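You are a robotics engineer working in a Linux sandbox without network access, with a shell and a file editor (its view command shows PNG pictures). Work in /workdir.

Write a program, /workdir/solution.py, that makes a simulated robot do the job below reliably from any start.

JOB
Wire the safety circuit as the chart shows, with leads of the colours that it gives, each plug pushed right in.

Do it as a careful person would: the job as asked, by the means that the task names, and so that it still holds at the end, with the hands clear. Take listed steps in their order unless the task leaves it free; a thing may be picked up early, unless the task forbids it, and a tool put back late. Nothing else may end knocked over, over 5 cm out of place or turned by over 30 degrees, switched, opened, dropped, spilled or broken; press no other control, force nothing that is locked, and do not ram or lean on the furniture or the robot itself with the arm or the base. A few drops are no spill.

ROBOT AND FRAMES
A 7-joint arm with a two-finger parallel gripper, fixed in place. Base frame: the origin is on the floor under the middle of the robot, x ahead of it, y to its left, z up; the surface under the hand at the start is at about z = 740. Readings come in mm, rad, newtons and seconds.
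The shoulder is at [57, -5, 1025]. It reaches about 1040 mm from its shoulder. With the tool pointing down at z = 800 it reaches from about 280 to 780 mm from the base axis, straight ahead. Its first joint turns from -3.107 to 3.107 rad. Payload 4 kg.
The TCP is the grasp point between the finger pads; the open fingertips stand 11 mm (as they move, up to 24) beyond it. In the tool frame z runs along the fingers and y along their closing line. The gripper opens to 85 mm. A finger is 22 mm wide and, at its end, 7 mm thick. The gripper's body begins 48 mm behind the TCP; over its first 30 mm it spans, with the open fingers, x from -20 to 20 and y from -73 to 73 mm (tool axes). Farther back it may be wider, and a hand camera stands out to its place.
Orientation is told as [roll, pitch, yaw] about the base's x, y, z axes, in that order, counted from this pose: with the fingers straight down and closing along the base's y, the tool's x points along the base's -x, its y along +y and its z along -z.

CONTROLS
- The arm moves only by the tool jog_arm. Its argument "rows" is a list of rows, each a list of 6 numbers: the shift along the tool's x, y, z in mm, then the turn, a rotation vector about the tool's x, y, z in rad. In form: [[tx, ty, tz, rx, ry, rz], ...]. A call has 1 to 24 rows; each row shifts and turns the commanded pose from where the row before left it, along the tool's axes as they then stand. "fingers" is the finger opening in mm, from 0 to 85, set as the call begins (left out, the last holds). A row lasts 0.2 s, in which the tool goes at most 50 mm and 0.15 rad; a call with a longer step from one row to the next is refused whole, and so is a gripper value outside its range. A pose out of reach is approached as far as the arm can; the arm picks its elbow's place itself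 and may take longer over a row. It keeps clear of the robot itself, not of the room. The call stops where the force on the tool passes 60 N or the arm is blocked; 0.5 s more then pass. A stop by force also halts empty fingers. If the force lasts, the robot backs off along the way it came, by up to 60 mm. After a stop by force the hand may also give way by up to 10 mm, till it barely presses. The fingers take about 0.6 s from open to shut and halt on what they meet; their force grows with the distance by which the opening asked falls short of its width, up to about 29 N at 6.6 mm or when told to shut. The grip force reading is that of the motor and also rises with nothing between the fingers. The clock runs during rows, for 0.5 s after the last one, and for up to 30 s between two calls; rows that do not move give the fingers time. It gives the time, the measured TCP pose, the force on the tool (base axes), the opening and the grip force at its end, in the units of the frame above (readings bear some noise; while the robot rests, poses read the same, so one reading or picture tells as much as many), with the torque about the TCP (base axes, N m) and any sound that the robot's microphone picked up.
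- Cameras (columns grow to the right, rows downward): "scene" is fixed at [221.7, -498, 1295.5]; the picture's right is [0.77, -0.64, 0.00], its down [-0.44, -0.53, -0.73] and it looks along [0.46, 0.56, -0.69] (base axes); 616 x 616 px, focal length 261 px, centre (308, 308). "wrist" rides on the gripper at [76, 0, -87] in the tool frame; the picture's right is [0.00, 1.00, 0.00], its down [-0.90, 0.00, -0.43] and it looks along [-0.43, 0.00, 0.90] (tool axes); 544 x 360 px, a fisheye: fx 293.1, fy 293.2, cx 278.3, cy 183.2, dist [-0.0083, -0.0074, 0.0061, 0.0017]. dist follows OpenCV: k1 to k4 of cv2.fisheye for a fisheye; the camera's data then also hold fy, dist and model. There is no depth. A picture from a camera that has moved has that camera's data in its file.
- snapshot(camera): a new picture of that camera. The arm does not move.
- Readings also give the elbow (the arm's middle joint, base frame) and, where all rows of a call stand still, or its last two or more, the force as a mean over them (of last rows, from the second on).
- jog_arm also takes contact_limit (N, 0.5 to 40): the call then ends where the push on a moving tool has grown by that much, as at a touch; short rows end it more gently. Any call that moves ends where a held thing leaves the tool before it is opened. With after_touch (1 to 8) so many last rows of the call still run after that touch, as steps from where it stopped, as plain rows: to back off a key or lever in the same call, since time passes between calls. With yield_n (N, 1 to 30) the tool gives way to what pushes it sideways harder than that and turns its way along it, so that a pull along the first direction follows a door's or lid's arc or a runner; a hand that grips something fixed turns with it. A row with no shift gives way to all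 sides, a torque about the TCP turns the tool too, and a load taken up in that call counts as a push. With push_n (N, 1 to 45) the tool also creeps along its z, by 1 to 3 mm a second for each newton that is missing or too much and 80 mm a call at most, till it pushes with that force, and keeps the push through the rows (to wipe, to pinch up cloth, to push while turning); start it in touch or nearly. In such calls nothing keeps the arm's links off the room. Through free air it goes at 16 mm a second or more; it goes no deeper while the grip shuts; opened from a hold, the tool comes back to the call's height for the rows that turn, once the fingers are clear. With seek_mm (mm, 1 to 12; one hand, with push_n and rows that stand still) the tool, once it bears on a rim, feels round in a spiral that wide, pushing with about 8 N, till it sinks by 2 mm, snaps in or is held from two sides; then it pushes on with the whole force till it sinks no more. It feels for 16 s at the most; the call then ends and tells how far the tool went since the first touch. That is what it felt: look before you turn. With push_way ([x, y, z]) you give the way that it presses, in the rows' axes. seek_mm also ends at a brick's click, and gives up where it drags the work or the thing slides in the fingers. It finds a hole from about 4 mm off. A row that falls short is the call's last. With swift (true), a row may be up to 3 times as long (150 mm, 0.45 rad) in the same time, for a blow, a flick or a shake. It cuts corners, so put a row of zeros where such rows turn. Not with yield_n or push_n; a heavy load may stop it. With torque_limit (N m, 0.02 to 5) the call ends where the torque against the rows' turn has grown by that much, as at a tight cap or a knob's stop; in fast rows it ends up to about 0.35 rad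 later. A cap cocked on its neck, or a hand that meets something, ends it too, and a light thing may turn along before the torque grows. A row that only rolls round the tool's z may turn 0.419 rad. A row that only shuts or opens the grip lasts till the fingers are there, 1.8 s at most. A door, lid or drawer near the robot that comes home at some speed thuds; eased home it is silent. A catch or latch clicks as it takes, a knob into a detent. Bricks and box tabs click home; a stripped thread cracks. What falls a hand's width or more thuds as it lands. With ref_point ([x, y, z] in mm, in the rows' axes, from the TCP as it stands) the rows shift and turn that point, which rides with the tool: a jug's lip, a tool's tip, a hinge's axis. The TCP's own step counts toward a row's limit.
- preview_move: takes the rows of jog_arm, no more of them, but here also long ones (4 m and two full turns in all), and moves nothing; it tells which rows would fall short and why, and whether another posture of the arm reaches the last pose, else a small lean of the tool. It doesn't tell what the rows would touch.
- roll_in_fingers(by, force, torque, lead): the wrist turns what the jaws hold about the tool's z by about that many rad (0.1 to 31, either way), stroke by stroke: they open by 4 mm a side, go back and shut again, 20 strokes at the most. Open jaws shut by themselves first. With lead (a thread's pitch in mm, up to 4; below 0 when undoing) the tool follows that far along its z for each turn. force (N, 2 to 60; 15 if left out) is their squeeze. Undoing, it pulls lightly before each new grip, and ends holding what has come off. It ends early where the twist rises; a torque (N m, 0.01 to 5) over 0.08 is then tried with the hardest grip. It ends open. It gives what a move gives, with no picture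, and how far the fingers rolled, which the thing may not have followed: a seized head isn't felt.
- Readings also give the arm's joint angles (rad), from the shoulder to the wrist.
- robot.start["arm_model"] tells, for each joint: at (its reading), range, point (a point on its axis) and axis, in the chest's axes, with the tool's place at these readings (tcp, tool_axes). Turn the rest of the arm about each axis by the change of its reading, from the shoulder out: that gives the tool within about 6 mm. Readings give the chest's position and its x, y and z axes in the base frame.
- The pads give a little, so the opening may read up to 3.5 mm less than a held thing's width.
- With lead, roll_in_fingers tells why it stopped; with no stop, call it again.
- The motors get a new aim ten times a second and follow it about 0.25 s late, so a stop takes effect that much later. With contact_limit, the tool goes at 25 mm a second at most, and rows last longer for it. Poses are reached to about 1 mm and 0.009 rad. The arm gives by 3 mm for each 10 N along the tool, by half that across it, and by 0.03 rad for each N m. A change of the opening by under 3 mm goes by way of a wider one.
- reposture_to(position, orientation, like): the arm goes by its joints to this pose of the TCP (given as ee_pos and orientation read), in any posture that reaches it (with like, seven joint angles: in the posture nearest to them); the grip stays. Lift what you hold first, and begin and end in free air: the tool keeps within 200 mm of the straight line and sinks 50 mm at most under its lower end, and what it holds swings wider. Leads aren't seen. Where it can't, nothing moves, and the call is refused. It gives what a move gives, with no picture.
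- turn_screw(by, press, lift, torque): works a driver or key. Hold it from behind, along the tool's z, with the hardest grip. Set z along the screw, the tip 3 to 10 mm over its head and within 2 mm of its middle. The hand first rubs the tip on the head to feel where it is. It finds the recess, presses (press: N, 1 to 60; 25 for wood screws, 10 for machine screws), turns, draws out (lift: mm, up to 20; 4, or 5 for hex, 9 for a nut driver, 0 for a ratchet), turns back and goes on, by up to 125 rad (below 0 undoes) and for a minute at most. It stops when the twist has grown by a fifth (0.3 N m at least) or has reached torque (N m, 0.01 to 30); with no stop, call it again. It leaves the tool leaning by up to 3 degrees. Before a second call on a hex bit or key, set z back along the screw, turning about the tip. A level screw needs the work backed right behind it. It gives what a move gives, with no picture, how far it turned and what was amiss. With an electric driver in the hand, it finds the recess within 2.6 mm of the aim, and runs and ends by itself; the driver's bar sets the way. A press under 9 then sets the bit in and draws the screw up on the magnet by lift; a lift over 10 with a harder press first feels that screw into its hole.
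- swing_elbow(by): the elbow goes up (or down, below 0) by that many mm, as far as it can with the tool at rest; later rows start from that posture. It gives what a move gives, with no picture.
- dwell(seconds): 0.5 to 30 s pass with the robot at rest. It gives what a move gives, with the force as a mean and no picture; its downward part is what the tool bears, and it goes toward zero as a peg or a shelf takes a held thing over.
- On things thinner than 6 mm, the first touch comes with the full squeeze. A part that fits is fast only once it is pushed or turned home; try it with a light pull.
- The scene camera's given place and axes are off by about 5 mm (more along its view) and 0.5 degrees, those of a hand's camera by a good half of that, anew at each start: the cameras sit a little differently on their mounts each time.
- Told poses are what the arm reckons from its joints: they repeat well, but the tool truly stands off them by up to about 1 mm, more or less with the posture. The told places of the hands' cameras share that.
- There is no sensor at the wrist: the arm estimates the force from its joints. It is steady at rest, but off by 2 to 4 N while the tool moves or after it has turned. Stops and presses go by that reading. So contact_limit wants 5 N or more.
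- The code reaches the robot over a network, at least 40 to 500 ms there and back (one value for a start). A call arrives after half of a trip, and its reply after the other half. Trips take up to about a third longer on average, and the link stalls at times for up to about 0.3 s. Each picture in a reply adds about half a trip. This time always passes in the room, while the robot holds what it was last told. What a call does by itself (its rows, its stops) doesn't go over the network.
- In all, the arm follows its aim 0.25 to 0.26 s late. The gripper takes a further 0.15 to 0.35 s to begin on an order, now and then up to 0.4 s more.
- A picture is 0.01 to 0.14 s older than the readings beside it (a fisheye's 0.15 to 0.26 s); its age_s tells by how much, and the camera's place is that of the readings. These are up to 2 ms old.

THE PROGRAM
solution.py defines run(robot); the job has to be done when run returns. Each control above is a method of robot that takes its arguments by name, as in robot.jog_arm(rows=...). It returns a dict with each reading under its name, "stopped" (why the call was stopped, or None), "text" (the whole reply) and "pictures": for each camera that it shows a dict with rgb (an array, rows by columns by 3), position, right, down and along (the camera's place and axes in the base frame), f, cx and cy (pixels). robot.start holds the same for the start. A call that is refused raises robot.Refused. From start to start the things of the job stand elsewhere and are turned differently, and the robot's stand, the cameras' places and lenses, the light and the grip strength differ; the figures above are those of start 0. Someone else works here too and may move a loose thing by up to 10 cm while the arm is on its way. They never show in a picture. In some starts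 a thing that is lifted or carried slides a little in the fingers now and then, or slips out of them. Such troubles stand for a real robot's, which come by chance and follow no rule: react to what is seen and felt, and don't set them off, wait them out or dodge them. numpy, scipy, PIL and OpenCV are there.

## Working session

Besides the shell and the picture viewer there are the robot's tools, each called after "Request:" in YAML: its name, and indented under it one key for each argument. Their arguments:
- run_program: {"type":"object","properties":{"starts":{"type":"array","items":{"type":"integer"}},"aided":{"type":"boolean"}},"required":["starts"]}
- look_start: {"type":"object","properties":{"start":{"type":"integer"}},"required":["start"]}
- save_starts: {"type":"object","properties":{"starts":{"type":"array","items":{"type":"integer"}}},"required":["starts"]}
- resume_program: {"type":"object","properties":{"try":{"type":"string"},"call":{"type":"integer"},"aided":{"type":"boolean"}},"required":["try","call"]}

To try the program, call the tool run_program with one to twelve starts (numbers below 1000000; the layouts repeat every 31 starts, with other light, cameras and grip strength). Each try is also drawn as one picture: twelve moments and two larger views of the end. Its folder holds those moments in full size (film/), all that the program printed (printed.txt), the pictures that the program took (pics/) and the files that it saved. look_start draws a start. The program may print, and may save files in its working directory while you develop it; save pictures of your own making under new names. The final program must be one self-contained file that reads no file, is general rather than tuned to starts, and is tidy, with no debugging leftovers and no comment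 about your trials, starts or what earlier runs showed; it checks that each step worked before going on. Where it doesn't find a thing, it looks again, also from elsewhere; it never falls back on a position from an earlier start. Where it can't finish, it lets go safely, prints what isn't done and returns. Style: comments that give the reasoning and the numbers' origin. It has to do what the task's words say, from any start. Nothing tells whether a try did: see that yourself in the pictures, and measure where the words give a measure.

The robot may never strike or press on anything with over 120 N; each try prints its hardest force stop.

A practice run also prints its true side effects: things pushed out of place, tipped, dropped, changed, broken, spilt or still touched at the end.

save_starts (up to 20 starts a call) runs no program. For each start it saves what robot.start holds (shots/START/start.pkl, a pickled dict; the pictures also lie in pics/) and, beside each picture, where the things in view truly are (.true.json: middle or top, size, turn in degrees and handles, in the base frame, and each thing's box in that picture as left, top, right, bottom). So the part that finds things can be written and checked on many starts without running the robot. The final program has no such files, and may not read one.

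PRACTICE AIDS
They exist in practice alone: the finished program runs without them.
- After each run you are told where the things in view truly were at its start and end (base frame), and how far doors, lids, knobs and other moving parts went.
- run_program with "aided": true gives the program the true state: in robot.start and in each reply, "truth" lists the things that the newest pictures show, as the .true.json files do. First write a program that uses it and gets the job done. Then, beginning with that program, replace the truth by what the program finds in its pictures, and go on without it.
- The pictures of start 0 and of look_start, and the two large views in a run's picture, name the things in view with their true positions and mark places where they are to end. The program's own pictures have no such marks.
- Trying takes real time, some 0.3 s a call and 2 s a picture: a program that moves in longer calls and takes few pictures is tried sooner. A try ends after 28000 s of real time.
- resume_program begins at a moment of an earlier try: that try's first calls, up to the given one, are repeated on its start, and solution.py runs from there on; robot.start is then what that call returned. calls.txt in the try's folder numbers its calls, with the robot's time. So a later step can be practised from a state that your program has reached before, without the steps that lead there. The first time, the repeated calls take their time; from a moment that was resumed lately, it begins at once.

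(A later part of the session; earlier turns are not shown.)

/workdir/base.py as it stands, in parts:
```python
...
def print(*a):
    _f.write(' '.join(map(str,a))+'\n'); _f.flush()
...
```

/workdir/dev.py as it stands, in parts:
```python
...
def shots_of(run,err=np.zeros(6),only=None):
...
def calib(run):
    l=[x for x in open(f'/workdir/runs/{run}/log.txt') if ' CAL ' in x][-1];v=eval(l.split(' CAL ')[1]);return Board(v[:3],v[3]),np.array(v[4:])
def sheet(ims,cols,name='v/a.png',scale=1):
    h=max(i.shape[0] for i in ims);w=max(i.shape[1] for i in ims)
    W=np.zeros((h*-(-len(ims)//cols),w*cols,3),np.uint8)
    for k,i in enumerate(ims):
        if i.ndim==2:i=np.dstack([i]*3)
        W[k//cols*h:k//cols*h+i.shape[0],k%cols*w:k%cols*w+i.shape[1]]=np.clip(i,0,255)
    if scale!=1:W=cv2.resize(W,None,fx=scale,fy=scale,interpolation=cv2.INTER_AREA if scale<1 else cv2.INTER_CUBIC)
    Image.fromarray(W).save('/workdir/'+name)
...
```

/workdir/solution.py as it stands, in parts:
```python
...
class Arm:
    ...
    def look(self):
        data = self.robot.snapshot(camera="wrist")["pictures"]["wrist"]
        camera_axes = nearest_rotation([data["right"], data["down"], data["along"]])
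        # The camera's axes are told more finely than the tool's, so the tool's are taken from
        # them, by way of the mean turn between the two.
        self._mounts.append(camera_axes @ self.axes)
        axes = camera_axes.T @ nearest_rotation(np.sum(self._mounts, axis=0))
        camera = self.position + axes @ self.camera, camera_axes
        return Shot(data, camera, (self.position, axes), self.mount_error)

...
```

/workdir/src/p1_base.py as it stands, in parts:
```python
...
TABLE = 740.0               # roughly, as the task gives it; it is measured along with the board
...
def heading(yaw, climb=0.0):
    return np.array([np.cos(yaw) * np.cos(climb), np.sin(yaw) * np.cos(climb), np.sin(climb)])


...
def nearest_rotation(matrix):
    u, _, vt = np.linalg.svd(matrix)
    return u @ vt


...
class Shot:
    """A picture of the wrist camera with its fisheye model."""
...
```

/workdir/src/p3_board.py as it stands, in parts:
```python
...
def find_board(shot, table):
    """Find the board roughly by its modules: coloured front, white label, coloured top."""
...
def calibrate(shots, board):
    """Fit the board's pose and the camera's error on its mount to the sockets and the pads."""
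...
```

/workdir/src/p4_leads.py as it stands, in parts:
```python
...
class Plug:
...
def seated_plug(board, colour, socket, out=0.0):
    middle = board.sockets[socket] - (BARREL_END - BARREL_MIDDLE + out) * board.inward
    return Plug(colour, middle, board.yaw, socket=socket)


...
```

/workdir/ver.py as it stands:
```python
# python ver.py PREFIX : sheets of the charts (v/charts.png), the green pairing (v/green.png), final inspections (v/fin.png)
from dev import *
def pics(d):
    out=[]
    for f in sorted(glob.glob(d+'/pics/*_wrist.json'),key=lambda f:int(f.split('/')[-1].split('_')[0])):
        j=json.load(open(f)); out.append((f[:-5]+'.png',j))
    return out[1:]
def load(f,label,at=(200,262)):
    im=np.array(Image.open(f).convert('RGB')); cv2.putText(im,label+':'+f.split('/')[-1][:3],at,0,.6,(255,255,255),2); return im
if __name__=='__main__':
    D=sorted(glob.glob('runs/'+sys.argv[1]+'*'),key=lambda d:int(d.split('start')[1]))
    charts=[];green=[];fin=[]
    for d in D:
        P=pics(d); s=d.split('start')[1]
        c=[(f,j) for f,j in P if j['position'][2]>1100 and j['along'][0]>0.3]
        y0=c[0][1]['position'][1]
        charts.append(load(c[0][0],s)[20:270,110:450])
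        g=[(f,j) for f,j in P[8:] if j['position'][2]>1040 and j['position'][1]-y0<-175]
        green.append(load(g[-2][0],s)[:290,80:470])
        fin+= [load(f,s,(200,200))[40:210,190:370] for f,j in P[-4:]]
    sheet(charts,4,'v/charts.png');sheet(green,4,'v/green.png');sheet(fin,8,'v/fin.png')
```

View /workdir/v/a.png

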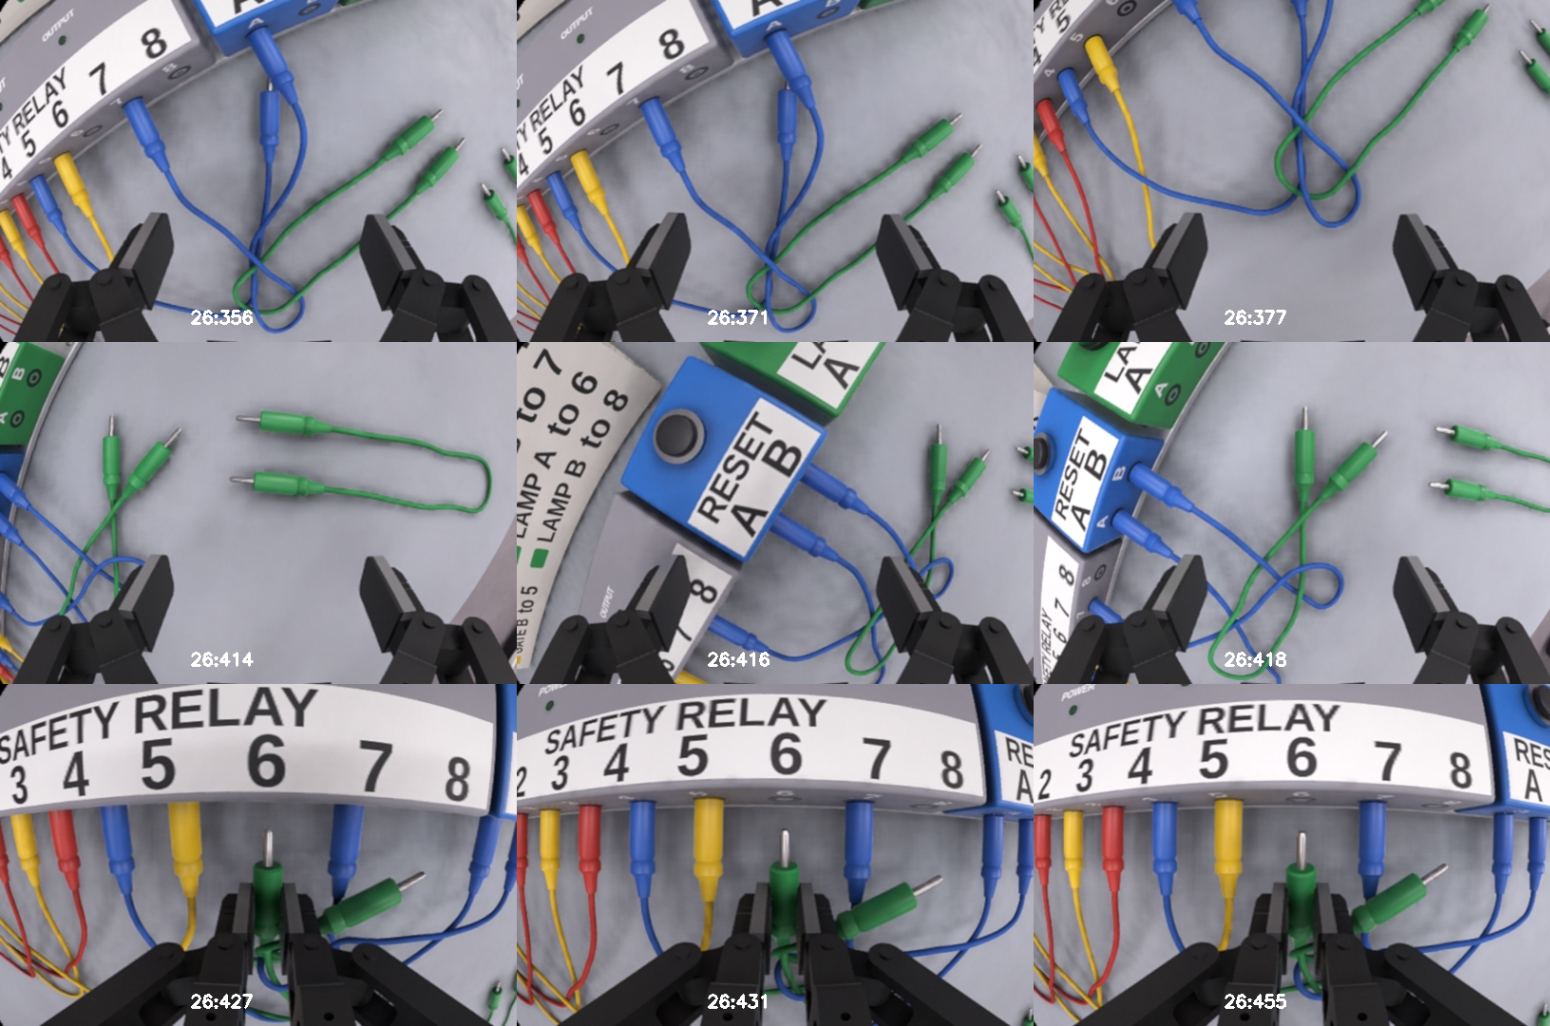

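```bash
cd /workdir && python - <<'EOF'
from ver import *
L=[]
for d in sorted(glob.glob('runs/01[345]_*')):
    P=pics(d)
    for k,(f,j) in enumerate(P[:-1]):
        z=j['position'][2]; n=P[k+1][1]['position'][2]
        if z<912 and k>8 and not 938<n<950 and P[k-1][1]['position'][2]>912:
            print(d,f[-13:],j['position'],P[k+1][1]['position'])
            im=np.array(Image.open(f).convert('RGB'))[130:330,220:340]; im=cv2.resize(im,None,fx=2.5,fy=2.5,interpolation=cv2.INTER_CUBIC)
            cv2.putText(im,d.split('start')[1]+':'+f.split('/')[-1][:3],(5,20),0,.6,(255,255,255),2); L.append(im)
sheet(L,5)
EOF
cat t5.py; cat t8.py | head -50; cat t9.py | head -50
```

```text
runs/013_start64 277_wrist.png [611.0, 48.9, 883.8] [610.1, 49.6, 885.2]
runs/013_start70 280_wrist.png [611.1, 15.6, 886.9] [633.4, 16.0, 871.2]
runs/014_start21 095_wrist.png [611.5, 251.1, 887.0] [480.6, 171.0, 1089.1]
runs/014_start21 119_wrist.png [612.0, 251.7, 885.1] [612.8, 250.5, 883.5]
runs/014_start21 396_wrist.png [611.4, -70.1, 885.7] [623.9, -68.9, 877.3]
runs/014_start21 423_wrist.png [609.4, -240.1, 886.6] [623.7, -239.3, 878.5]
runs/015_start26 427_wrist.png [660.5, -51.0, 885.9] [628.4, -49.4, 898.8]
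runs/015_start27 073_wrist.png [713.7, 351.5, 886.7] [583.3, 240.6, 1091.0]
runs/015_start28 443_wrist.png [711.7, -339.1, 886.4] [582.1, -223.6, 1090.4]
runs/015_start29 191_wrist.png [631.9, 218.2, 894.3] [646.8, 218.0, 889.9]
runs/015_start5871 225_wrist.png [661.9, -15.2, 886.3] [687.5, -14.6, 867.6]
runs/015_start5871 306_wrist.png [663.4, -103.6, 887.5] [679.6, -102.4, 876.1]
runs/015_start77777 188_wrist.png [642.3, 220.0, 896.0] [661.1, 220.7, 886.4]
# in-hand data set with truth (aided runs): python t5.py build RUNPREFIX...
from dev import *
import re
D=[]
for pre in sys.argv[1:]:
  for d in sorted(glob.glob('runs/'+pre+'*')):
    run=d[5:];b,e=calib(run);I={};col=None
    for l in open(d+'/log.txt'):
        if '] MOVE ' in l: col=l.split('MOVE ')[1].split()[0]
        if 'INHAND' in l: I[int(l[1:].split()[0])]=(l,col)
    S=shots_of(run,e,I)
    for i,(l,col) in I.items():
        c=np.array(eval(l.split('centre')[1]));dd=np.array(eval(re.search(r'INHAND (\[.*?\])',l)[1]));s=S[i]
        cl,yw=[np.radians(float(re.search(k+r' ([-\d.e]+)',l)[1])) for k in ('climb','yaw')]
        exp=Plug(col,c-3*heading(yw,cl)-dd,b.yaw)
        T=[t for t in s.truth or [] if t['name']==col+' plug' and np.linalg.norm(np.array(t['centre'])-c)<25]
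        if not T: continue
        t=T[0];tr=Plug(col,np.zeros(3),np.radians(t['yaw']+90),np.radians(t['tilt']-90));tr.middle=np.array(t['centre'])-3*tr.axis
        s.truth=None
        data=dict(rgb=s.rgb.astype(np.uint8),f=s.focal[0],fy=s.focal[1],cx=s.centre[0],cy=s.centre[1],dist=list(s.distortion[:-1][::-1]))
        D.append((run,i,(data,(s.told_origin,s.told_axes),s.tool,e),col,np.r_[exp.middle,exp.yaw,0],np.r_[tr.middle,tr.yaw,tr.climb]))
print(len(D));pickle.dump(D,open('inhand_'+'_'.join(sys.argv[1:])+'.pkl','wb'))
for run,i,_,col,e,t in D:
    if abs(t[4])>.06 or abs(wrap(2*t[3])/2)>.04 or np.linalg.norm(t[:3]-e[:3])>3.5: print(run,i,col,np.round(t[:3]-e[:3],1),np.degrees(t[3:]).round())
# data set of inspection pictures
from dev import *
import re
D=[]
for d in sorted(glob.glob('runs/009*')+glob.glob('runs/01[01]*')):
    run=d[5:];b,e=calib(run);I=[]
    for l in open(d+'/log.txt'):
        if 'SEATED' in l: I.append((int(l[1:].split()[0]),l.split()[3],int(l.split()[4])))
    I=I[-16:]+[x for x in I if (run,x[0]) in (('011_start2',247),('010_start37',137))]
    S=shots_of(run,e,{i for i,_,_ in I})
    for i,col,k in I:
        s=S[i];T=[t for t in s.truth or [] if t['name']==col+' plug' and np.linalg.norm(np.array(t['centre'])-b.sockets[k])<25]
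        face=644+50*round((b.origin[0]-644)/50);tr=face-14-T[0]['centre'][0] if T else np.nan
        data=dict(rgb=s.rgb.astype(np.uint8),f=s.focal[0],fy=s.focal[1],cx=s.centre[0],cy=s.centre[1],dist=list(s.distortion[:-1][::-1]))
        D.append((run,i,(data,(s.told_origin,s.told_axes),s.tool,e),col,k,(b.origin,b.yaw),tr))
pickle.dump(D,open('seated.pkl','wb'));print(len(D))
from dev import *
D=pickle.load(open('seated.pkl','rb'))
def one(n):
    run,i,a,col,k,b,tr=D[n];shot=Shot(*a);board=Board(*b);home=seated_plug(board,col,k)
    def prior(plug):
        return np.r_[(board.local(plug.middle) - board.local(home.middle)) / [10, 1, 0.5], wrap(plug.yaw - board.yaw) / 0.03, plug.climb / 0.02]
    o=lambda f:(home.middle - f.middle) @ board.inward
    F=[fit_plug([shot], seated_plug(board, col, k, out), prior) for out in (0,4,8)]
    f=max(F,key=lambda f:f.support);g=fit_plug([shot],f,prior);h=fit_plug([shot],g,prior)
    return [n,k,o(F[0]),o(f),o(g),o(h),f.support,h.support,tr]
from multiprocessing import Pool
R=np.array(Pool(2).map(one,range(len(D))));np.save('seated_fit.npy',R);np.set_printoptions(linewidth=200,suppress=True,precision=2)
ok=np.array([D[int(n)][0] not in('011_start6','011_start9','011_start2') for n in R[:,0]])&(R[:,5]<3)
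print(R[ok].mean(0),R[ok].std(0),R[ok].max(0),R[ok].min(0),sep='\n')
for k in range(16): m=ok&(R[:,1]==k);print(k,R[m][:,2:8].mean(0),R[m][:,2:6].std(0))
for r in R:
    if r[5]>1.2 or r[7]<.7: print(D[int(r[0])][:2],r[1:])
```

View /workdir/v/a.png

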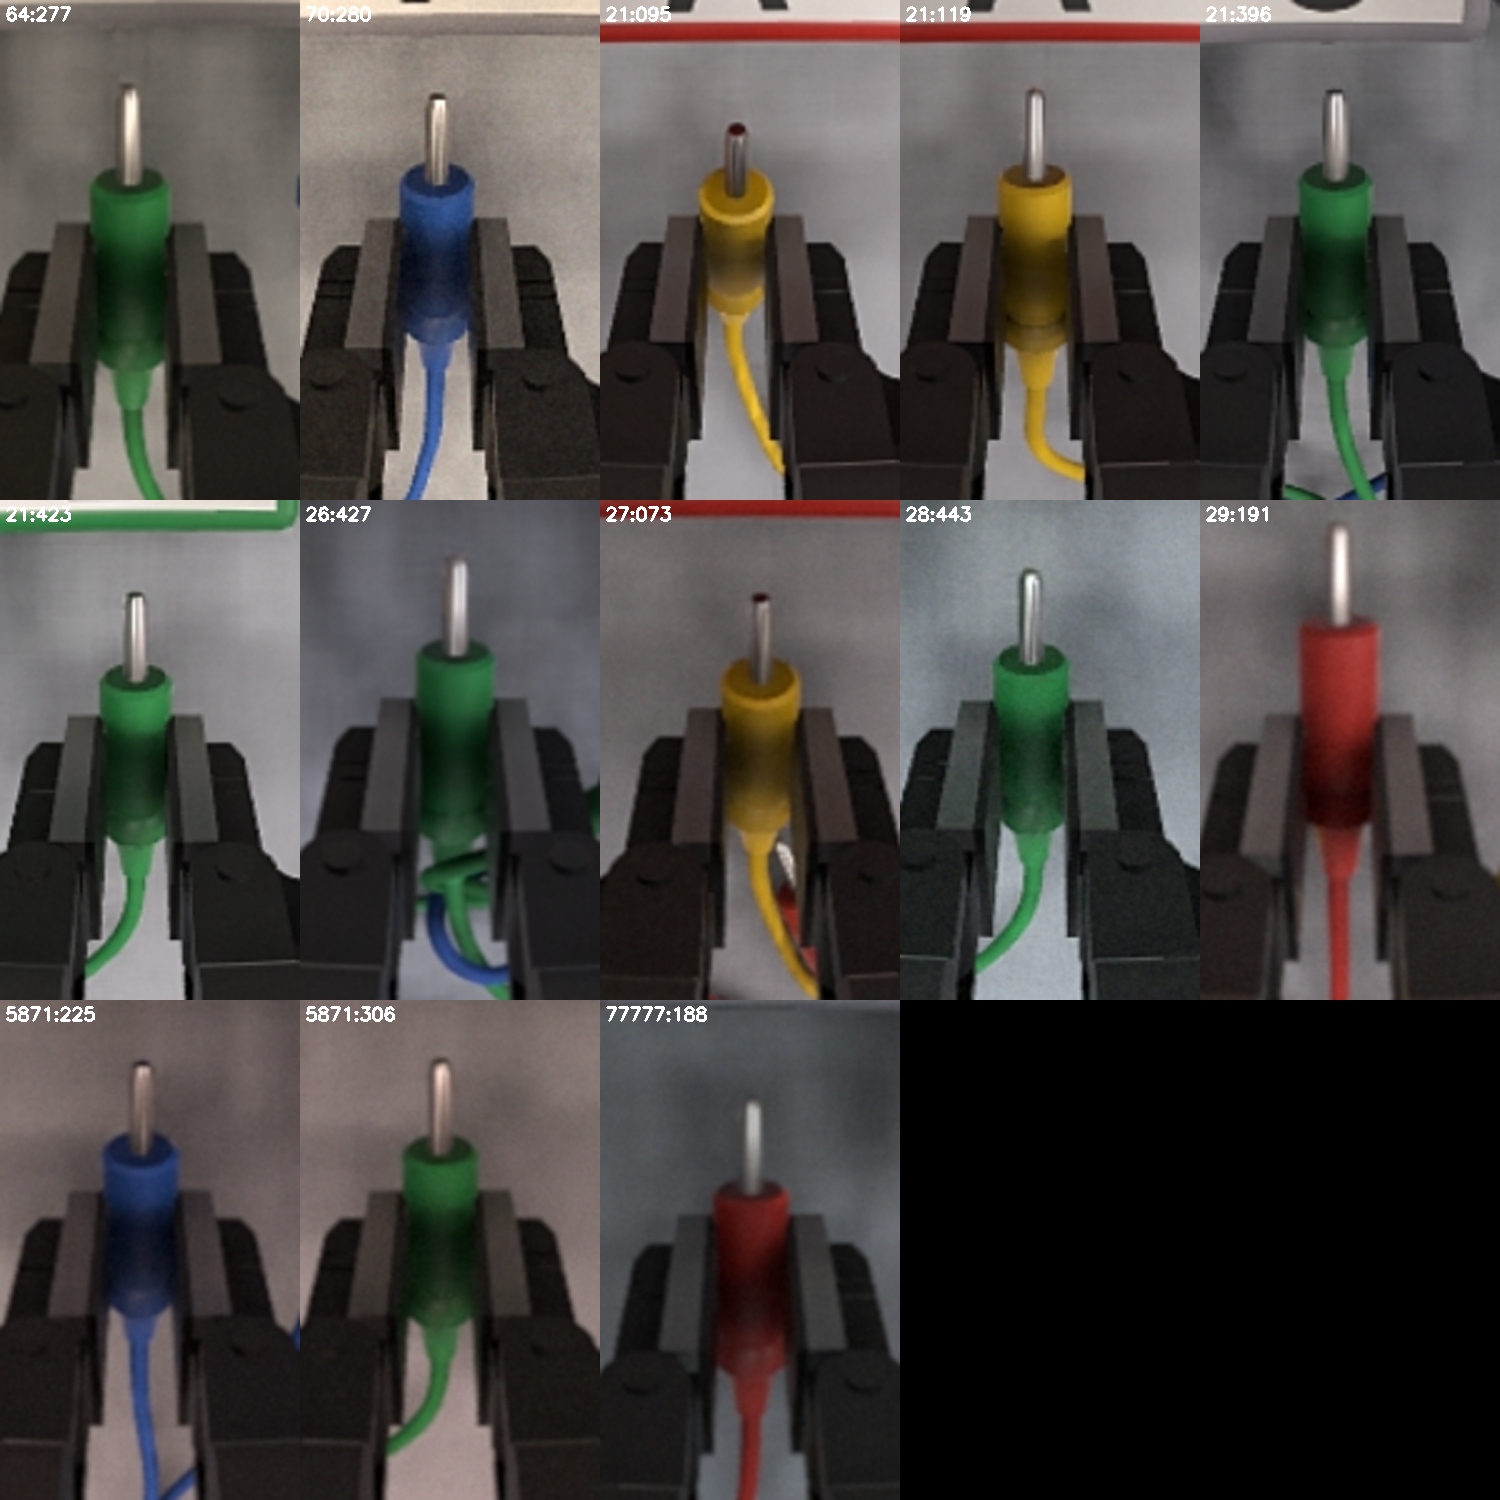

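```bash
cd /workdir && cp -r src src_015 && cat mk.sh src/hook.py && cat > callno.py <<'EOF'
# python callno.py RUN:PIC ... : call number (calls.txt) of a picture
import sys,glob
for a in sys.argv[1:]:
    run,p=a.split(':');d='runs/'+run
    I=sorted(int(f.split('/')[-1].split('_')[0]) for f in glob.glob(d+'/pics/*_wrist.json'))[1:]
    C=[int(l.split()[0]) for l in open(d+'/calls.txt') if 'snapshot' in l]
    print(a,len(I),len(C),C[I.index(int(p))])
EOF
python callno.py 015_start5871:225 014_start21:396 013_start70:280 015_start29:191 015_start28:443 015_start26:427 015_start26:350 015_start26:412 014_start21:119; head -3 runs/015_start26/calls.txt
cat > probe.py <<'EOF'
import pickle
def run(robot):
    r = robot.snapshot(camera="wrist")
    q = robot.dwell(seconds=0.5)
    pickle.dump((r, q), open("probe.pkl", "wb"))
    p = q["ee_pos"]
    print(p, q["orientation"], q["finger_gap"])
    for t in r.get("truth") or []:
        if "plug" in t["name"] and sum((a - b) ** 2 for a, b in zip(t["centre"], p)) < 30 ** 2:
            print({k: t[k] for k in ("name", "centre", "yaw", "tilt")})
EOF
cp probe.py solution.py
```

```text
#!/bin/bash
# ./mk.sh [final] ; EXTRA=file appends a test run()
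if [ "$1" = final ]; then cat src/p*.py | grep -v '^\s*dbg(' > solution.py; else cat src/p*.py $EXTRA src/hook.py > solution.py; fi
python -m py_compile solution.py && wc -l solution.py


# ===== development hook
import pickle as _pk, time as _tm
_log = open('log.txt', 'w'); _rec = open('rec.pkl', 'wb'); _now = [0, 0]
def dbg(*a):
    _log.write('[%d %.0f] ' % tuple(_now) + ' '.join(str(np.round(x, 2).tolist()) if isinstance(x, (np.ndarray, float, np.floating)) else str(x) for x in a) + '\n'); _log.flush()
class _Spy:
    def __init__(s, r):
        s._r = r; s.start = r.start; s.Refused = r.Refused
        _pk.dump(('start', {}, dict(r.start)), _rec)
    def __getattr__(s, n):
        def f(**k):
            try: r = getattr(s._r, n)(**k)
            except s.Refused as e:
                dbg('REFUSED', n, e); _now[0] += 1; _pk.dump((n, k, {'refused': str(e)}), _rec); raise
            _now[0] += 1; _now[1] = r.get('time', _now[1])
            _pk.dump((n, k, dict(r)), _rec); _rec.flush()
            if 'ee_pos' in r:
                dbg('  .', n[:3], len(k.get('rows', [])), {a: b for a, b in k.items() if a not in ('rows', 'like')} or '', r['ee_pos'], r['orientation'], 'F', r['ft_force'], 'g', r['finger_gap'], 'j7', r['joint angles'][6], r.get('heard') or '', r['stopped'] or '')
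            return r
        return f
_run = run
def run(robot):
    t = _tm.time(); c = _tm.process_time()
    _run(_Spy(robot))
    dbg('END real', _tm.time() - t, 'cpu', _tm.process_time() - c)
015_start5871:225 129 129 191
014_start21:396 158 158 353
013_start70:280 120 120 241
015_start29:191 139 139 159
015_start28:443 126 126 399
015_start26:427 236 236 379
015_start26:350 236 236 306
015_start26:412 236 236 365
014_start21:119 158 158 97
1 3.1 s jog_arm
2 6.8 s jog_arm
3 7.1 s snapshot
```

Request:
resume_program:
  try: "015_start5871"
  call: 191
  aided: true

```text
start 5871: the program ran to its end; ended at 325 s after 2 calls; force stops 0; side effects: sc blue0 lead b is still touched; picture: runs/016_start5871/film.png
truly, at the start (base frame, mm): red lead middle [422.0, 550.0, 743.0]; red plug middle [536.0, 549.0, 746.0], turned -101.0 degrees; red plug middle [529.0, 509.0, 746.0], turned -101.0 degrees; red lead middle [459.0, 383.0, 743.0]; red plug middle [572.0, 404.0, 746.0], turned -89.0 degrees; red plug middle [572.0, 364.0, 746.0], turned -89.0 degrees; yellow lead middle [430.0, 296.0, 743.0]; yellow plug middle [540.0, 326.0, 746.0], turned -85.0 degrees; yellow plug middle [544.0, 286.0, 746.0], turned -85.0 degrees; yellow lead middle [431.0, 183.0, 743.0]; yellow plug middle [542.0, 213.0, 746.0], turned -86.0 degrees; yellow plug middle [545.0, 173.0, 746.0], turned -86.0 degrees; blue lead middle [428.0, 97.0, 743.0]; blue plug middle [540.0, 125.0, 746.0], turned -86.0 degrees; blue plug middle [543.0, 85.0, 746.0], turned -86.0 degrees; blue lead middle [402.0, -9.0, 743.0]
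truly, at the end (base frame, mm): red lead middle [422.0, 550.0, 743.0]; red plug middle [536.0, 549.0, 746.0], turned -101.0 degrees; red plug middle [529.0, 509.0, 746.0], turned -101.0 degrees; red lead middle [352.0, 443.0, 743.0]; red plug middle [473.0, 411.0, 746.0], turned -112.0 degrees; red plug middle [420.0, 356.0, 746.0], turned -123.0 degrees; yellow lead middle [522.0, 293.0, 758.0]; yellow plug middle [630.0, 352.0, 774.0], turned -90.0 degrees; yellow plug middle [630.0, 235.0, 774.0], turned -90.0 degrees; yellow lead middle [529.0, 227.0, 761.0]; yellow plug middle [630.0, 318.0, 774.0], turned -90.0 degrees; yellow plug middle [630.0, 133.0, 774.0], turned -90.0 degrees; blue lead middle [476.0, 13.0, 748.0]; blue plug middle [545.0, 125.0, 746.0], turned -47.0 degrees; blue plug middle [601.0, -18.0, 773.0], turned -94.0 degrees; blue lead middle [522.0, 8.0, 758.0]
[593.3, -16.7, 793.3] [0.0, 0.085, -3.137] 12.3
{'name': 'blue plug', 'centre': [601.0, -18.0, 772.0], 'yaw': -94.0, 'tilt': 103}
```

Request:
resume_program:
  try: "015_start29"
  call: 159
  aided: true

```text
start 29: the program ran to its end; ended at 302 s after 2 calls; force stops 0; side effects: sc red0 lead b is still touched; picture: runs/017_start29/film.png
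truly, at the start (base frame, mm): red lead middle [429.0, 409.0, 743.0]; red plug middle [534.0, 454.0, 746.0], turned -78.0 degrees; red plug middle [539.0, 423.0, 746.0], turned -71.0 degrees; red lead middle [483.0, 400.0, 745.0]; red plug middle [593.0, 370.0, 746.0], turned -116.0 degrees; red plug middle [576.0, 334.0, 746.0], turned -116.0 degrees; yellow lead middle [418.0, 292.0, 743.0]; yellow plug middle [532.0, 284.0, 746.0], turned -104.0 degrees; yellow plug middle [523.0, 245.0, 746.0], turned -104.0 degrees; yellow lead middle [438.0, 156.0, 743.0]; yellow plug middle [554.0, 169.0, 746.0], turned -88.0 degrees; yellow plug middle [546.0, 135.0, 746.0], turned -92.0 degrees; blue lead middle [472.0, 66.0, 743.0]; blue plug middle [583.0, 45.0, 746.0], turned -108.0 degrees; blue plug middle [574.0, 7.0, 746.0], turned -113.0 degrees; blue lead middle [475.0, -55.0, 743.0]
truly, at the end (base frame, mm): red lead middle [472.0, 263.0, 749.0]; red plug middle [508.0, 404.0, 746.0], turned -24.0 degrees; red plug middle [602.0, 219.0, 772.0], turned -92.0 degrees; red lead middle [533.0, 252.0, 763.0]; red plug middle [630.0, 355.0, 774.0], turned -90.0 degrees; red plug middle [630.0, 151.0, 774.0], turned -90.0 degrees; yellow lead middle [522.0, 243.0, 758.0]; yellow plug middle [630.0, 302.0, 774.0], turned -90.0 degrees; yellow plug middle [630.0, 185.0, 774.0], turned -90.0 degrees; yellow lead middle [345.0, 203.0, 743.0]; yellow plug middle [467.0, 176.0, 746.0], turned -109.0 degrees; yellow plug middle [420.0, 124.0, 746.0], turned -118.0 degrees; blue lead middle [472.0, 66.0, 743.0]; blue plug middle [583.0, 45.0, 746.0], turned -108.0 degrees; blue plug middle [574.0, 7.0, 746.0], turned -113.0 degrees; blue lead middle [475.0, -55.0, 743.0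]
[583.6, 218.9, 789.4] [0.003, 0.284, -3.137] 11.9
{'name': 'red plug', 'centre': [602.0, 219.0, 773.0], 'yaw': -92.0, 'tilt': 96}
```

Request:
resume_program:
  try: "013_start70"
  call: 241
  aided: true

```text
start 70: the program ran to its end; ended at 454 s after 2 calls; force stops 0; side effects: sc blue1 lead a is still touched; picture: runs/018_start70/film.png
truly, at the start (base frame, mm): red lead middle [404.0, 497.0, 743.0]; red plug middle [514.0, 466.0, 746.0], turned -116.0 degrees; red plug middle [496.0, 430.0, 746.0], turned -116.0 degrees; red lead middle [432.0, 352.0, 743.0]; red plug middle [544.0, 377.0, 746.0], turned -87.0 degrees; red plug middle [545.0, 338.0, 746.0], turned -87.0 degrees; yellow lead middle [420.0, 267.0, 743.0]; yellow plug middle [530.0, 299.0, 746.0], turned -84.0 degrees; yellow plug middle [534.0, 260.0, 746.0], turned -84.0 degrees; yellow lead middle [380.0, 100.0, 743.0]; yellow plug middle [486.0, 143.0, 746.0], turned -78.0 degrees; yellow plug middle [494.0, 104.0, 746.0], turned -78.0 degrees; blue lead middle [382.0, 34.0, 743.0]; blue plug middle [496.0, 37.0, 746.0], turned -98.0 degrees; blue plug middle [491.0, -2.0, 746.0], turned -98.0 degrees; blue lead middle [398.0, -37.0, 743.0]
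truly, at the end (base frame, mm): red lead middle [477.0, 302.0, 761.0]; red plug middle [580.0, 389.0, 774.0], turned -90.0 degrees; red plug middle [580.0, 219.0, 774.0], turned -90.0 degrees; red lead middle [482.0, 252.0, 762.0]; red plug middle [580.0, 355.0, 774.0], turned -90.0 degrees; red plug middle [580.0, 151.0, 774.0], turned -90.0 degrees; yellow lead middle [472.0, 243.0, 757.0]; yellow plug middle [580.0, 302.0, 774.0], turned -90.0 degrees; yellow plug middle [580.0, 185.0, 774.0], turned -90.0 degrees; yellow lead middle [479.0, 177.0, 763.0]; yellow plug middle [580.0, 268.0, 774.0], turned -90.0 degrees; yellow plug middle [580.0, 83.0, 774.0], turned -90.0 degrees; blue lead middle [300.0, 92.0, 743.0]; blue plug middle [418.0, 53.0, 746.0], turned -116.0 degrees; blue plug middle [371.0, 9.0, 746.0], turned -121.0 degrees; blue lead middle [426.0, 2.0, 750.0]
[543.4, 15.0, 793.6] [-0.002, 0.091, 3.135] 12.4
```

```bash
cd /workdir && ./mk.sh final && cmp solution.py v/solution_013.py && cat t7.py | head -70; cat inject.py; grep -n "dbg(" src/*.py | cut -c1-220; nproc
```

```text
1640 solution.py
import sys;sys.argv=['',10]
exec(open('t6.py').read().split('def one')[0])
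L=[]
for k in (3,20,40,60,95,130,150,170):
    run,i,a,col,e,t=D[k];s=Shot(*a);exp=Hold(Plug(col,e[:3],e[3]),*s.tool).plug_pose(*s.tool);tr=Plug(col,t[:3]*[1,0,1]+exp.middle*[0,1,0],0,t[4])
    pts=grid(exp.at(0),-exp.axis,np.arange(-66,16,.15),heading(exp.yaw+np.pi/2),np.arange(-8,8.1,.15));uv=s.project(pts)
    own=sample(s.cover[col],uv);m=silhouette(tr,s.origin,unit(pts.reshape(-1,3)-s.origin)).reshape(own.shape)
    rgb=np.dstack([sample(s.rgb[...,c],uv) for c in range(3)])*1.5;o=np.dstack([own*255]*3);edge=np.abs(m-.5)<.08
    o[edge]=[255,0,0];L+=[rgb,o]
sheet(L,16)


# ===== development only: lose or loosen the plug now and then while it is carried
_follow = Arm.follow
_rng = [None]
_PD, _PS = 0.08, 0.25
def _lossy(self, poses, step=45, wait=0, pressing=False, **options):
    if _rng[0] is None:
        _rng[0] = np.random.default_rng(int(abs(self.robot.start["ee_pos"][0] * 1000 + self.robot.start["ee_pos"][1] * 10)) + 1)
    if len(poses) == 4 and options.get("contact_limit") == 9 and 11 < self.gap < 14 and (u := _rng[0].random()) < _PD + _PS:
        rows = self._rows(poses, step)
        k = min(int(_rng[0].integers(2, len(rows) + 1)), 24)
        self.robot.jog_arm(rows=rows[:k], **options)
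        g = 18 if u < _PD else float(_rng[0].uniform(12.3, 13.2))
        self.robot.jog_arm(rows=[[0.0] * 6], fingers=g)
        self._note(self.robot.jog_arm(rows=[[0.0] * 6] * 2, fingers=0))
        self._aim = self.position, self.axes
        dbg('INJECT', g, k, len(rows), self.position, self.gap)
        if self.gap < 1:
            return False
        r = self.robot.jog_arm(rows=(rows[k:] + [[0.0] * 6])[:24], **options); self._note(r); self._aim = self.position, self.axes
        return not r["stopped"]
    return _follow(self, poses, step, wait, pressing, **options)
Arm.follow = _lossy
src/hook.py:6:def dbg(*a):
src/hook.py:16:                dbg('REFUSED', n, e); _now[0] += 1; _pk.dump((n, k, {'refused': str(e)}), _rec); raise
src/hook.py:20:                dbg('  .', n[:3], len(k.get('rows', [])), {a: b for a, b in k.items() if a not in ('rows', 'like')} or '', r['ee_pos'], r['orientation'], 'F', r['ft_force'], 'g', r['finger_gap'], 'j7', r['
src/hook.py:27:    dbg('END real', _tm.time() - t, 'cpu', _tm.process_time() - c)
src/p4_leads.py:173:    dbg('SEATED', colour, socket, fit.middle - home.middle, [(round(float((home.middle - f.middle)[0]), 1), round(float(f.support), 2)) for f in fits])
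src/p4_leads.py:223:    dbg('   found', colour, [(round(float(sc), 2), np.round(p.middle).tolist(), round(float(np.degrees(p.yaw)))) for sc, p in plugs])
src/p4_leads.py:378:        dbg('PAIR', self.colour, [(p.socket, np.round(p.middle[:2]).tolist(), round(float(np.degrees(p.yaw)))) for p in plugs], [([(a, b, round(float(min(link(a, b)[0], link(b, a)[0])))) for a, b in k
src/p5_grasp.py:152:        dbg('INHAND', (seen.middle - expected.middle), 'tip', seen.at(PIN_END) - expected.at(PIN_END), 'climb', np.degrees(seen.climb), 'yaw', np.degrees(seen.yaw), 'support', fit.fun / misfit(np.zero
src/p5_grasp.py:159:            dbg('SLID')
src/p6_job.py:92:                dbg('CAL', [float(v) for v in (*self.board.origin, self.board.yaw, *self.arm.mount_error)])
src/p6_job.py:104:        dbg('CHART', wires)
src/p6_job.py:162:        dbg('MEASURE', plug.colour, fit.at(29.5), np.degrees(fit.yaw), np.degrees(fit.climb), 'support', fit.support, 'moved', fit.distance(plug))
src/p6_job.py:220:            dbg('TOUCH', arm.position - grasp.position)
src/p6_job.py:226:        dbg('CLOSED', arm.position - grasp.position, 'gap', arm.gap, 'F', arm.force)
src/p6_job.py:266:        dbg('GRASP', grasp and (min(costs, key=costs.get), 'opening', round(float(grasp.opening), 1), 'crowding', round(float(grasp.crowding)), 'lean', np.round(grasp.axes[2, :2], 2).tolist()))
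src/p6_job.py:274:            dbg('UNHOOK')
src/p6_job.py:338:        dbg('ASIDE', plug.colour, self.board.local(plug.middle), '->', self.board.local(spot))
src/p6_job.py:357:            dbg('   stretch', index, board.local(spine.mean(axis=0)), 'plain', plain, grasp and round(float(grasp.crowding)))
src/p6_job.py:375:        dbg('PULL', plug.colour, index, 'crowding', grasp.crowding, 'shift', shift, 'turn', turn)
src/p6_job.py:390:            dbg('BYTWIN')
src/p6_job.py:449:            dbg('PROBE', left, up, 'tip', tip() - mouth, 'F', arm.force)
src/p6_job.py:461:            dbg('PUSH', beyond, 'tip', tip() - mouth, 'F', arm.force, arm.heard)
src/p6_job.py:471:        dbg('MOVE', plug.colour, self.board.local(plug.middle), '->', socket)
src/p6_job.py:533:                dbg('UNTWIST', self.arm.joints)
src/p6_job.py:539:            dbg('SETBACK', setback)
2
```

```bash
cd /workdir && cat > t10.py <<'EOF'
# in-hand data set (first look after each carry) with truth: python t10.py PREFIX... -> hand_PREFIX.pkl
from dev import *
import re
for pre in sys.argv[1:]:
  D=[]
  for d in sorted(glob.glob('runs/'+pre+'*')):
    run=d[5:];b,e=calib(run);I={};col=None;first=True
    for l in open(d+'/log.txt'):
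        if '] MOVE ' in l: col=l.split('MOVE ')[1].split()[0];first=True
        if 'INHAND' in l and first: I[int(l[1:].split()[0])]=(l,col);first=False
    S=shots_of(run,e,I)
    for i,(l,col) in I.items():
        c=np.array(eval(l.split('centre')[1]));dd=np.array(eval(re.search(r'INHAND (\[.*?\])',l)[1]));s=S[i]
        cl,yw=[np.radians(float(re.search(k+r' ([-\d.e]+)',l)[1])) for k in ('climb','yaw')]
        exp=Plug(col,c-3*heading(yw,cl)-dd,b.yaw)
        T=[t for t in s.truth or [] if t['name']==col+' plug' and np.linalg.norm(np.array(t['centre'])-c)<15]
        if not T: continue
        t=T[0];tr=Plug(col,np.zeros(3),0,np.radians(t['tilt']-90));tr.middle=np.array(t['centre'])-3*tr.axis
        data=dict(rgb=s.rgb.astype(np.uint8),f=s.focal[0],fy=s.focal[1],cx=s.centre[0],cy=s.centre[1],dist=list(s.distortion[:-1][::-1]))
        D.append((run,i,(data,(s.told_origin,s.told_axes),s.tool,e),col,np.r_[exp.middle,exp.yaw,0],np.r_[tr.middle,t['yaw'],tr.climb],(b.origin,b.yaw)))
  print(len(D));pickle.dump(D,open('hand_'+pre+'.pkl','wb'))
  for run,i,a,col,e,t,b in D:
    if abs(t[4])>.06 or np.linalg.norm(t[:3]-e[:3])>3.5: print(run,i,col,np.round(t[:3]-e[:3],1)[[0,2]],t[3],np.degrees(t[4]).round(),'held at',np.round((e[:3]-a[2][0])@a[2][1],1)[[0,2]])
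EOF
python t10.py 009 011 012
```

```text
87
009_start2 366 blue [ 3.8 -0.1] -90.0 0.0 held at [ 4.6 19.6]
009_start3 280 red [-0.3 -1.2] -91.0 8.0 held at [ 2.4 19.5]
009_start9 210 red [ 1.1 -0.4] -91.0 4.0 held at [ 2.8 19.4]
99
011_start2 213 blue [ 0.3 -3.1] -83.0 19.0 held at [ 2.1 19.1]
011_start7 444 blue [ 1.4 -0.4] -89.0 -4.0 held at [ 6.1 20. ]
89
012_start1 819 yellow [-3.7  0.3] -90.0 0.0 held at [ 3.2 19. ]
012_start2 362 red [ 0.2 -0.5] -92.0 5.0 held at [ 2.7 19.3]
012_start6 273 red [-5.7 -4.5] -93.0 7.0 held at [ 0.3 19.3]
012_start6 758 blue [-6.6  0.5] -90.0 0.0 held at [ 2.3 19.8]
012_start9 349 red [ 1.  -1.6] -93.0 7.0 held at [ 2.5 19.3]
```

Request:
save_starts:
  starts: [16,17,18,19,20,21,22,23,24,25,26,27,28,29,30,70,5871,77777,64,1234]

```text
shots/16: start.pkl, pics/000_scene.true.json, pics/000_wrist.true.json
shots/17: start.pkl, pics/000_scene.true.json, pics/000_wrist.true.json
shots/18: start.pkl, pics/000_scene.true.json, pics/000_wrist.true.json
shots/19: start.pkl, pics/000_scene.true.json, pics/000_wrist.true.json
shots/20: start.pkl, pics/000_scene.true.json, pics/000_wrist.true.json
shots/21: start.pkl, pics/000_scene.true.json, pics/000_wrist.true.json
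shots/22: start.pkl, pics/000_scene.true.json, pics/000_wrist.true.json
shots/23: start.pkl, pics/000_scene.true.json, pics/000_wrist.true.json
shots/24: start.pkl, pics/000_scene.true.json, pics/000_wrist.true.json
shots/25: start.pkl, pics/000_scene.true.json, pics/000_wrist.true.json
shots/26: start.pkl, pics/000_scene.true.json, pics/000_wrist.true.json
shots/27: start.pkl, pics/000_scene.true.json, pics/000_wrist.true.json
shots/28: start.pkl, pics/000_scene.true.json, pics/000_wrist.true.json
shots/29: start.pkl, pics/000_scene.true.json, pics/000_wrist.true.json
shots/30: start.pkl, pics/000_scene.true.json, pics/000_wrist.true.json
shots/70: start.pkl, pics/000_scene.true.json, pics/000_wrist.true.json
shots/5871: start.pkl, pics/000_scene.true.json, pics/000_wrist.true.json
shots/77777: start.pkl, pics/000_scene.true.json, pics/000_wrist.true.json
shots/64: start.pkl, pics/000_scene.true.json, pics/000_wrist.true.json
shots/1234: start.pkl, pics/000_scene.true.json, pics/000_wrist.true.json
```

```bash
cd /workdir && cat > t11.py <<'EOF'
# in-hand data set from final-build runs (no truth): hand_fin.pkl
from ver import *
D=[]
for d in sorted(glob.glob('runs/01[345]_*')):
    n=d.split('start')[1]
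    try: st=pickle.load(open(f'shots/{n}/start.pkl','rb'))
    except FileNotFoundError: continue
    A=Rotation.from_euler('xyz',st['orientation']).as_matrix()*[-1,1,-1];w=st['pictures']['wrist']
    cam=(np.array(w['position'])-st['ee_pos'])@A;M=nearest_rotation([w['right'],w['down'],w['along']])@A
    def args(f,j,e):
        C=nearest_rotation([j['right'],j['down'],j['along']]);B=C.T@M;p=np.array(j['position'])
        return dict(j,rgb=np.array(Image.open(f).convert('RGB'))),(p,C),(p-B@cam,B),e
    P=pics(d);S=[Shot(*args(f,j,np.zeros(6))) for f,j in P[:6]]
    b,e=calibrate(S,find_board(S[0],TABLE))
    cols=dict(zip(range(16),'red red yellow yellow red yellow red blue yellow green blue green blue blue green green'.split()))
    for k,(f,j) in enumerate(P):
        if k>8 and j['position'][2]<912 and P[k-1][1]['position'][2]>912:
            a=args(f,j,e);s=int(np.abs(b.sockets[:,1]-a[2][0][1]).argmin());exp=seated_plug(b,cols[s],s,30)
            D.append((d[5:],int(f.split('/')[-1][:3]),a,cols[s],np.r_[exp.middle,exp.yaw,0],None,(b.origin,b.yaw)))
print(len(D));pickle.dump(D,open('hand_fin.pkl','wb'))
EOF
python t11.py; sed -n 95,165p src/p5_grasp.py
```

```text
325
    """The TCP's place with the fingertips round centre, but their lowest corner not below floor."""
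    corner = np.abs(axes[2, :2]) @ [FINGER_HALF_WIDTH, opening / 2 + FINGER_THICKNESS]
    beyond = min((centre[2] - floor - corner) / -axes[2, 2], 6)
    return centre - (FINGER_TIP - beyond) * axes[:, 2]


class Hold:
    """Where a plug sits in the tool's axes. The flat pads set it midway and square between them."""

    def __init__(self, plug, position, axes):
        self.colour = plug.colour
        self._place(plug, position, axes)

    def _place(self, plug, position, axes):
        self.middle = (plug.middle - position) @ axes * [1, 0, 1]
        self.axis = unit(plug.axis @ axes * [1, 0, 1])

    def plug_pose(self, position, axes):
        axis = axes @ self.axis
        return Plug(self.colour, position + axes @ self.middle, bearing(axis), np.arcsin(axis[2]))

    @property
    def lean(self):
        """The fingers' lean that has the plug level."""
        return np.arctan2(self.axis[2], self.axis[0])

    def tool_pose(self, tip, yaw):
        """The tool's pose that has the plug level, pointing along yaw, and its pin's end at tip."""
        axes = hand_axes(yaw, self.lean)
        return tip - axes @ (self.middle + (PIN_END - BARREL_MIDDLE) * self.axis), axes

    def check(self, shot, board):
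        """Correct the hold if a shot shows that the plug has slid or swivelled along the pads."""
        expected = self.plug_pose(*shot.tool)
        aside = heading(expected.yaw + np.pi / 2)
        points = grid(expected.at(0), expected.axis, np.arange(-14, 58, 0.6),
                      aside, np.arange(-8, 8.1, 0.8)).reshape(-1, 3)
        pixels, rays = shot.project(points), unit(points - shot.origin)
        own = sample(shot.cover[self.colour], pixels)
        # Deep shade tells nothing about colour.
        weight = np.clip(sample(shot.value, pixels) / 25 - 1, 0, 1)
        weight[behind_board(shot, board, points)] = 0

        def moved(x):
            middle = expected.middle + x[:3] @ [expected.axis, aside, UP]
            return Plug(self.colour, middle, expected.yaw, expected.climb + x[3])

        def misfit(x):
            # A rise looks much like a swivel, but the pads leave little room for it.
            return weight @ (silhouette(moved(x), shot.origin, rays) - own) ** 2 + 3 * x[2] ** 2

        guess = min((np.array([slid, 0, 0, swivel]) for slid in range(-12, 13, 3)
                     for swivel in np.arange(-0.6, 0.8, 0.15)), key=misfit)
        simplex = guess + np.vstack([np.zeros(4), np.diag([1.5, 0.5, 1, 0.08])])
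        fit = minimize(misfit, guess, method="Nelder-Mead",
                       options={"initial_simplex": simplex, "maxfev": 150})
        seen = moved(fit.x)
        dbg('INHAND', (seen.middle - expected.middle), 'tip', seen.at(PIN_END) - expected.at(PIN_END), 'climb', np.degrees(seen.climb), 'yaw', np.degrees(seen.yaw), 'support', fit.fun / misfit(np.zeros(4)), 'centre', seen.at(29.5))
        inside = weight * silhouette(seen, shot.origin, rays)
        if inside @ own < 0.4 * inside.sum():
            raise Setback("the fingers hold something other than the plug")
        # One picture places the pin to about 1 mm, so only thrice that counts as a slide.
        if (np.linalg.norm(seen.at(PIN_END) - expected.at(PIN_END)) > 3
                and fit.fun < 0.75 * misfit(np.zeros(4))):
            dbg('SLID')
            self._place(seen, *shot.tool)
```

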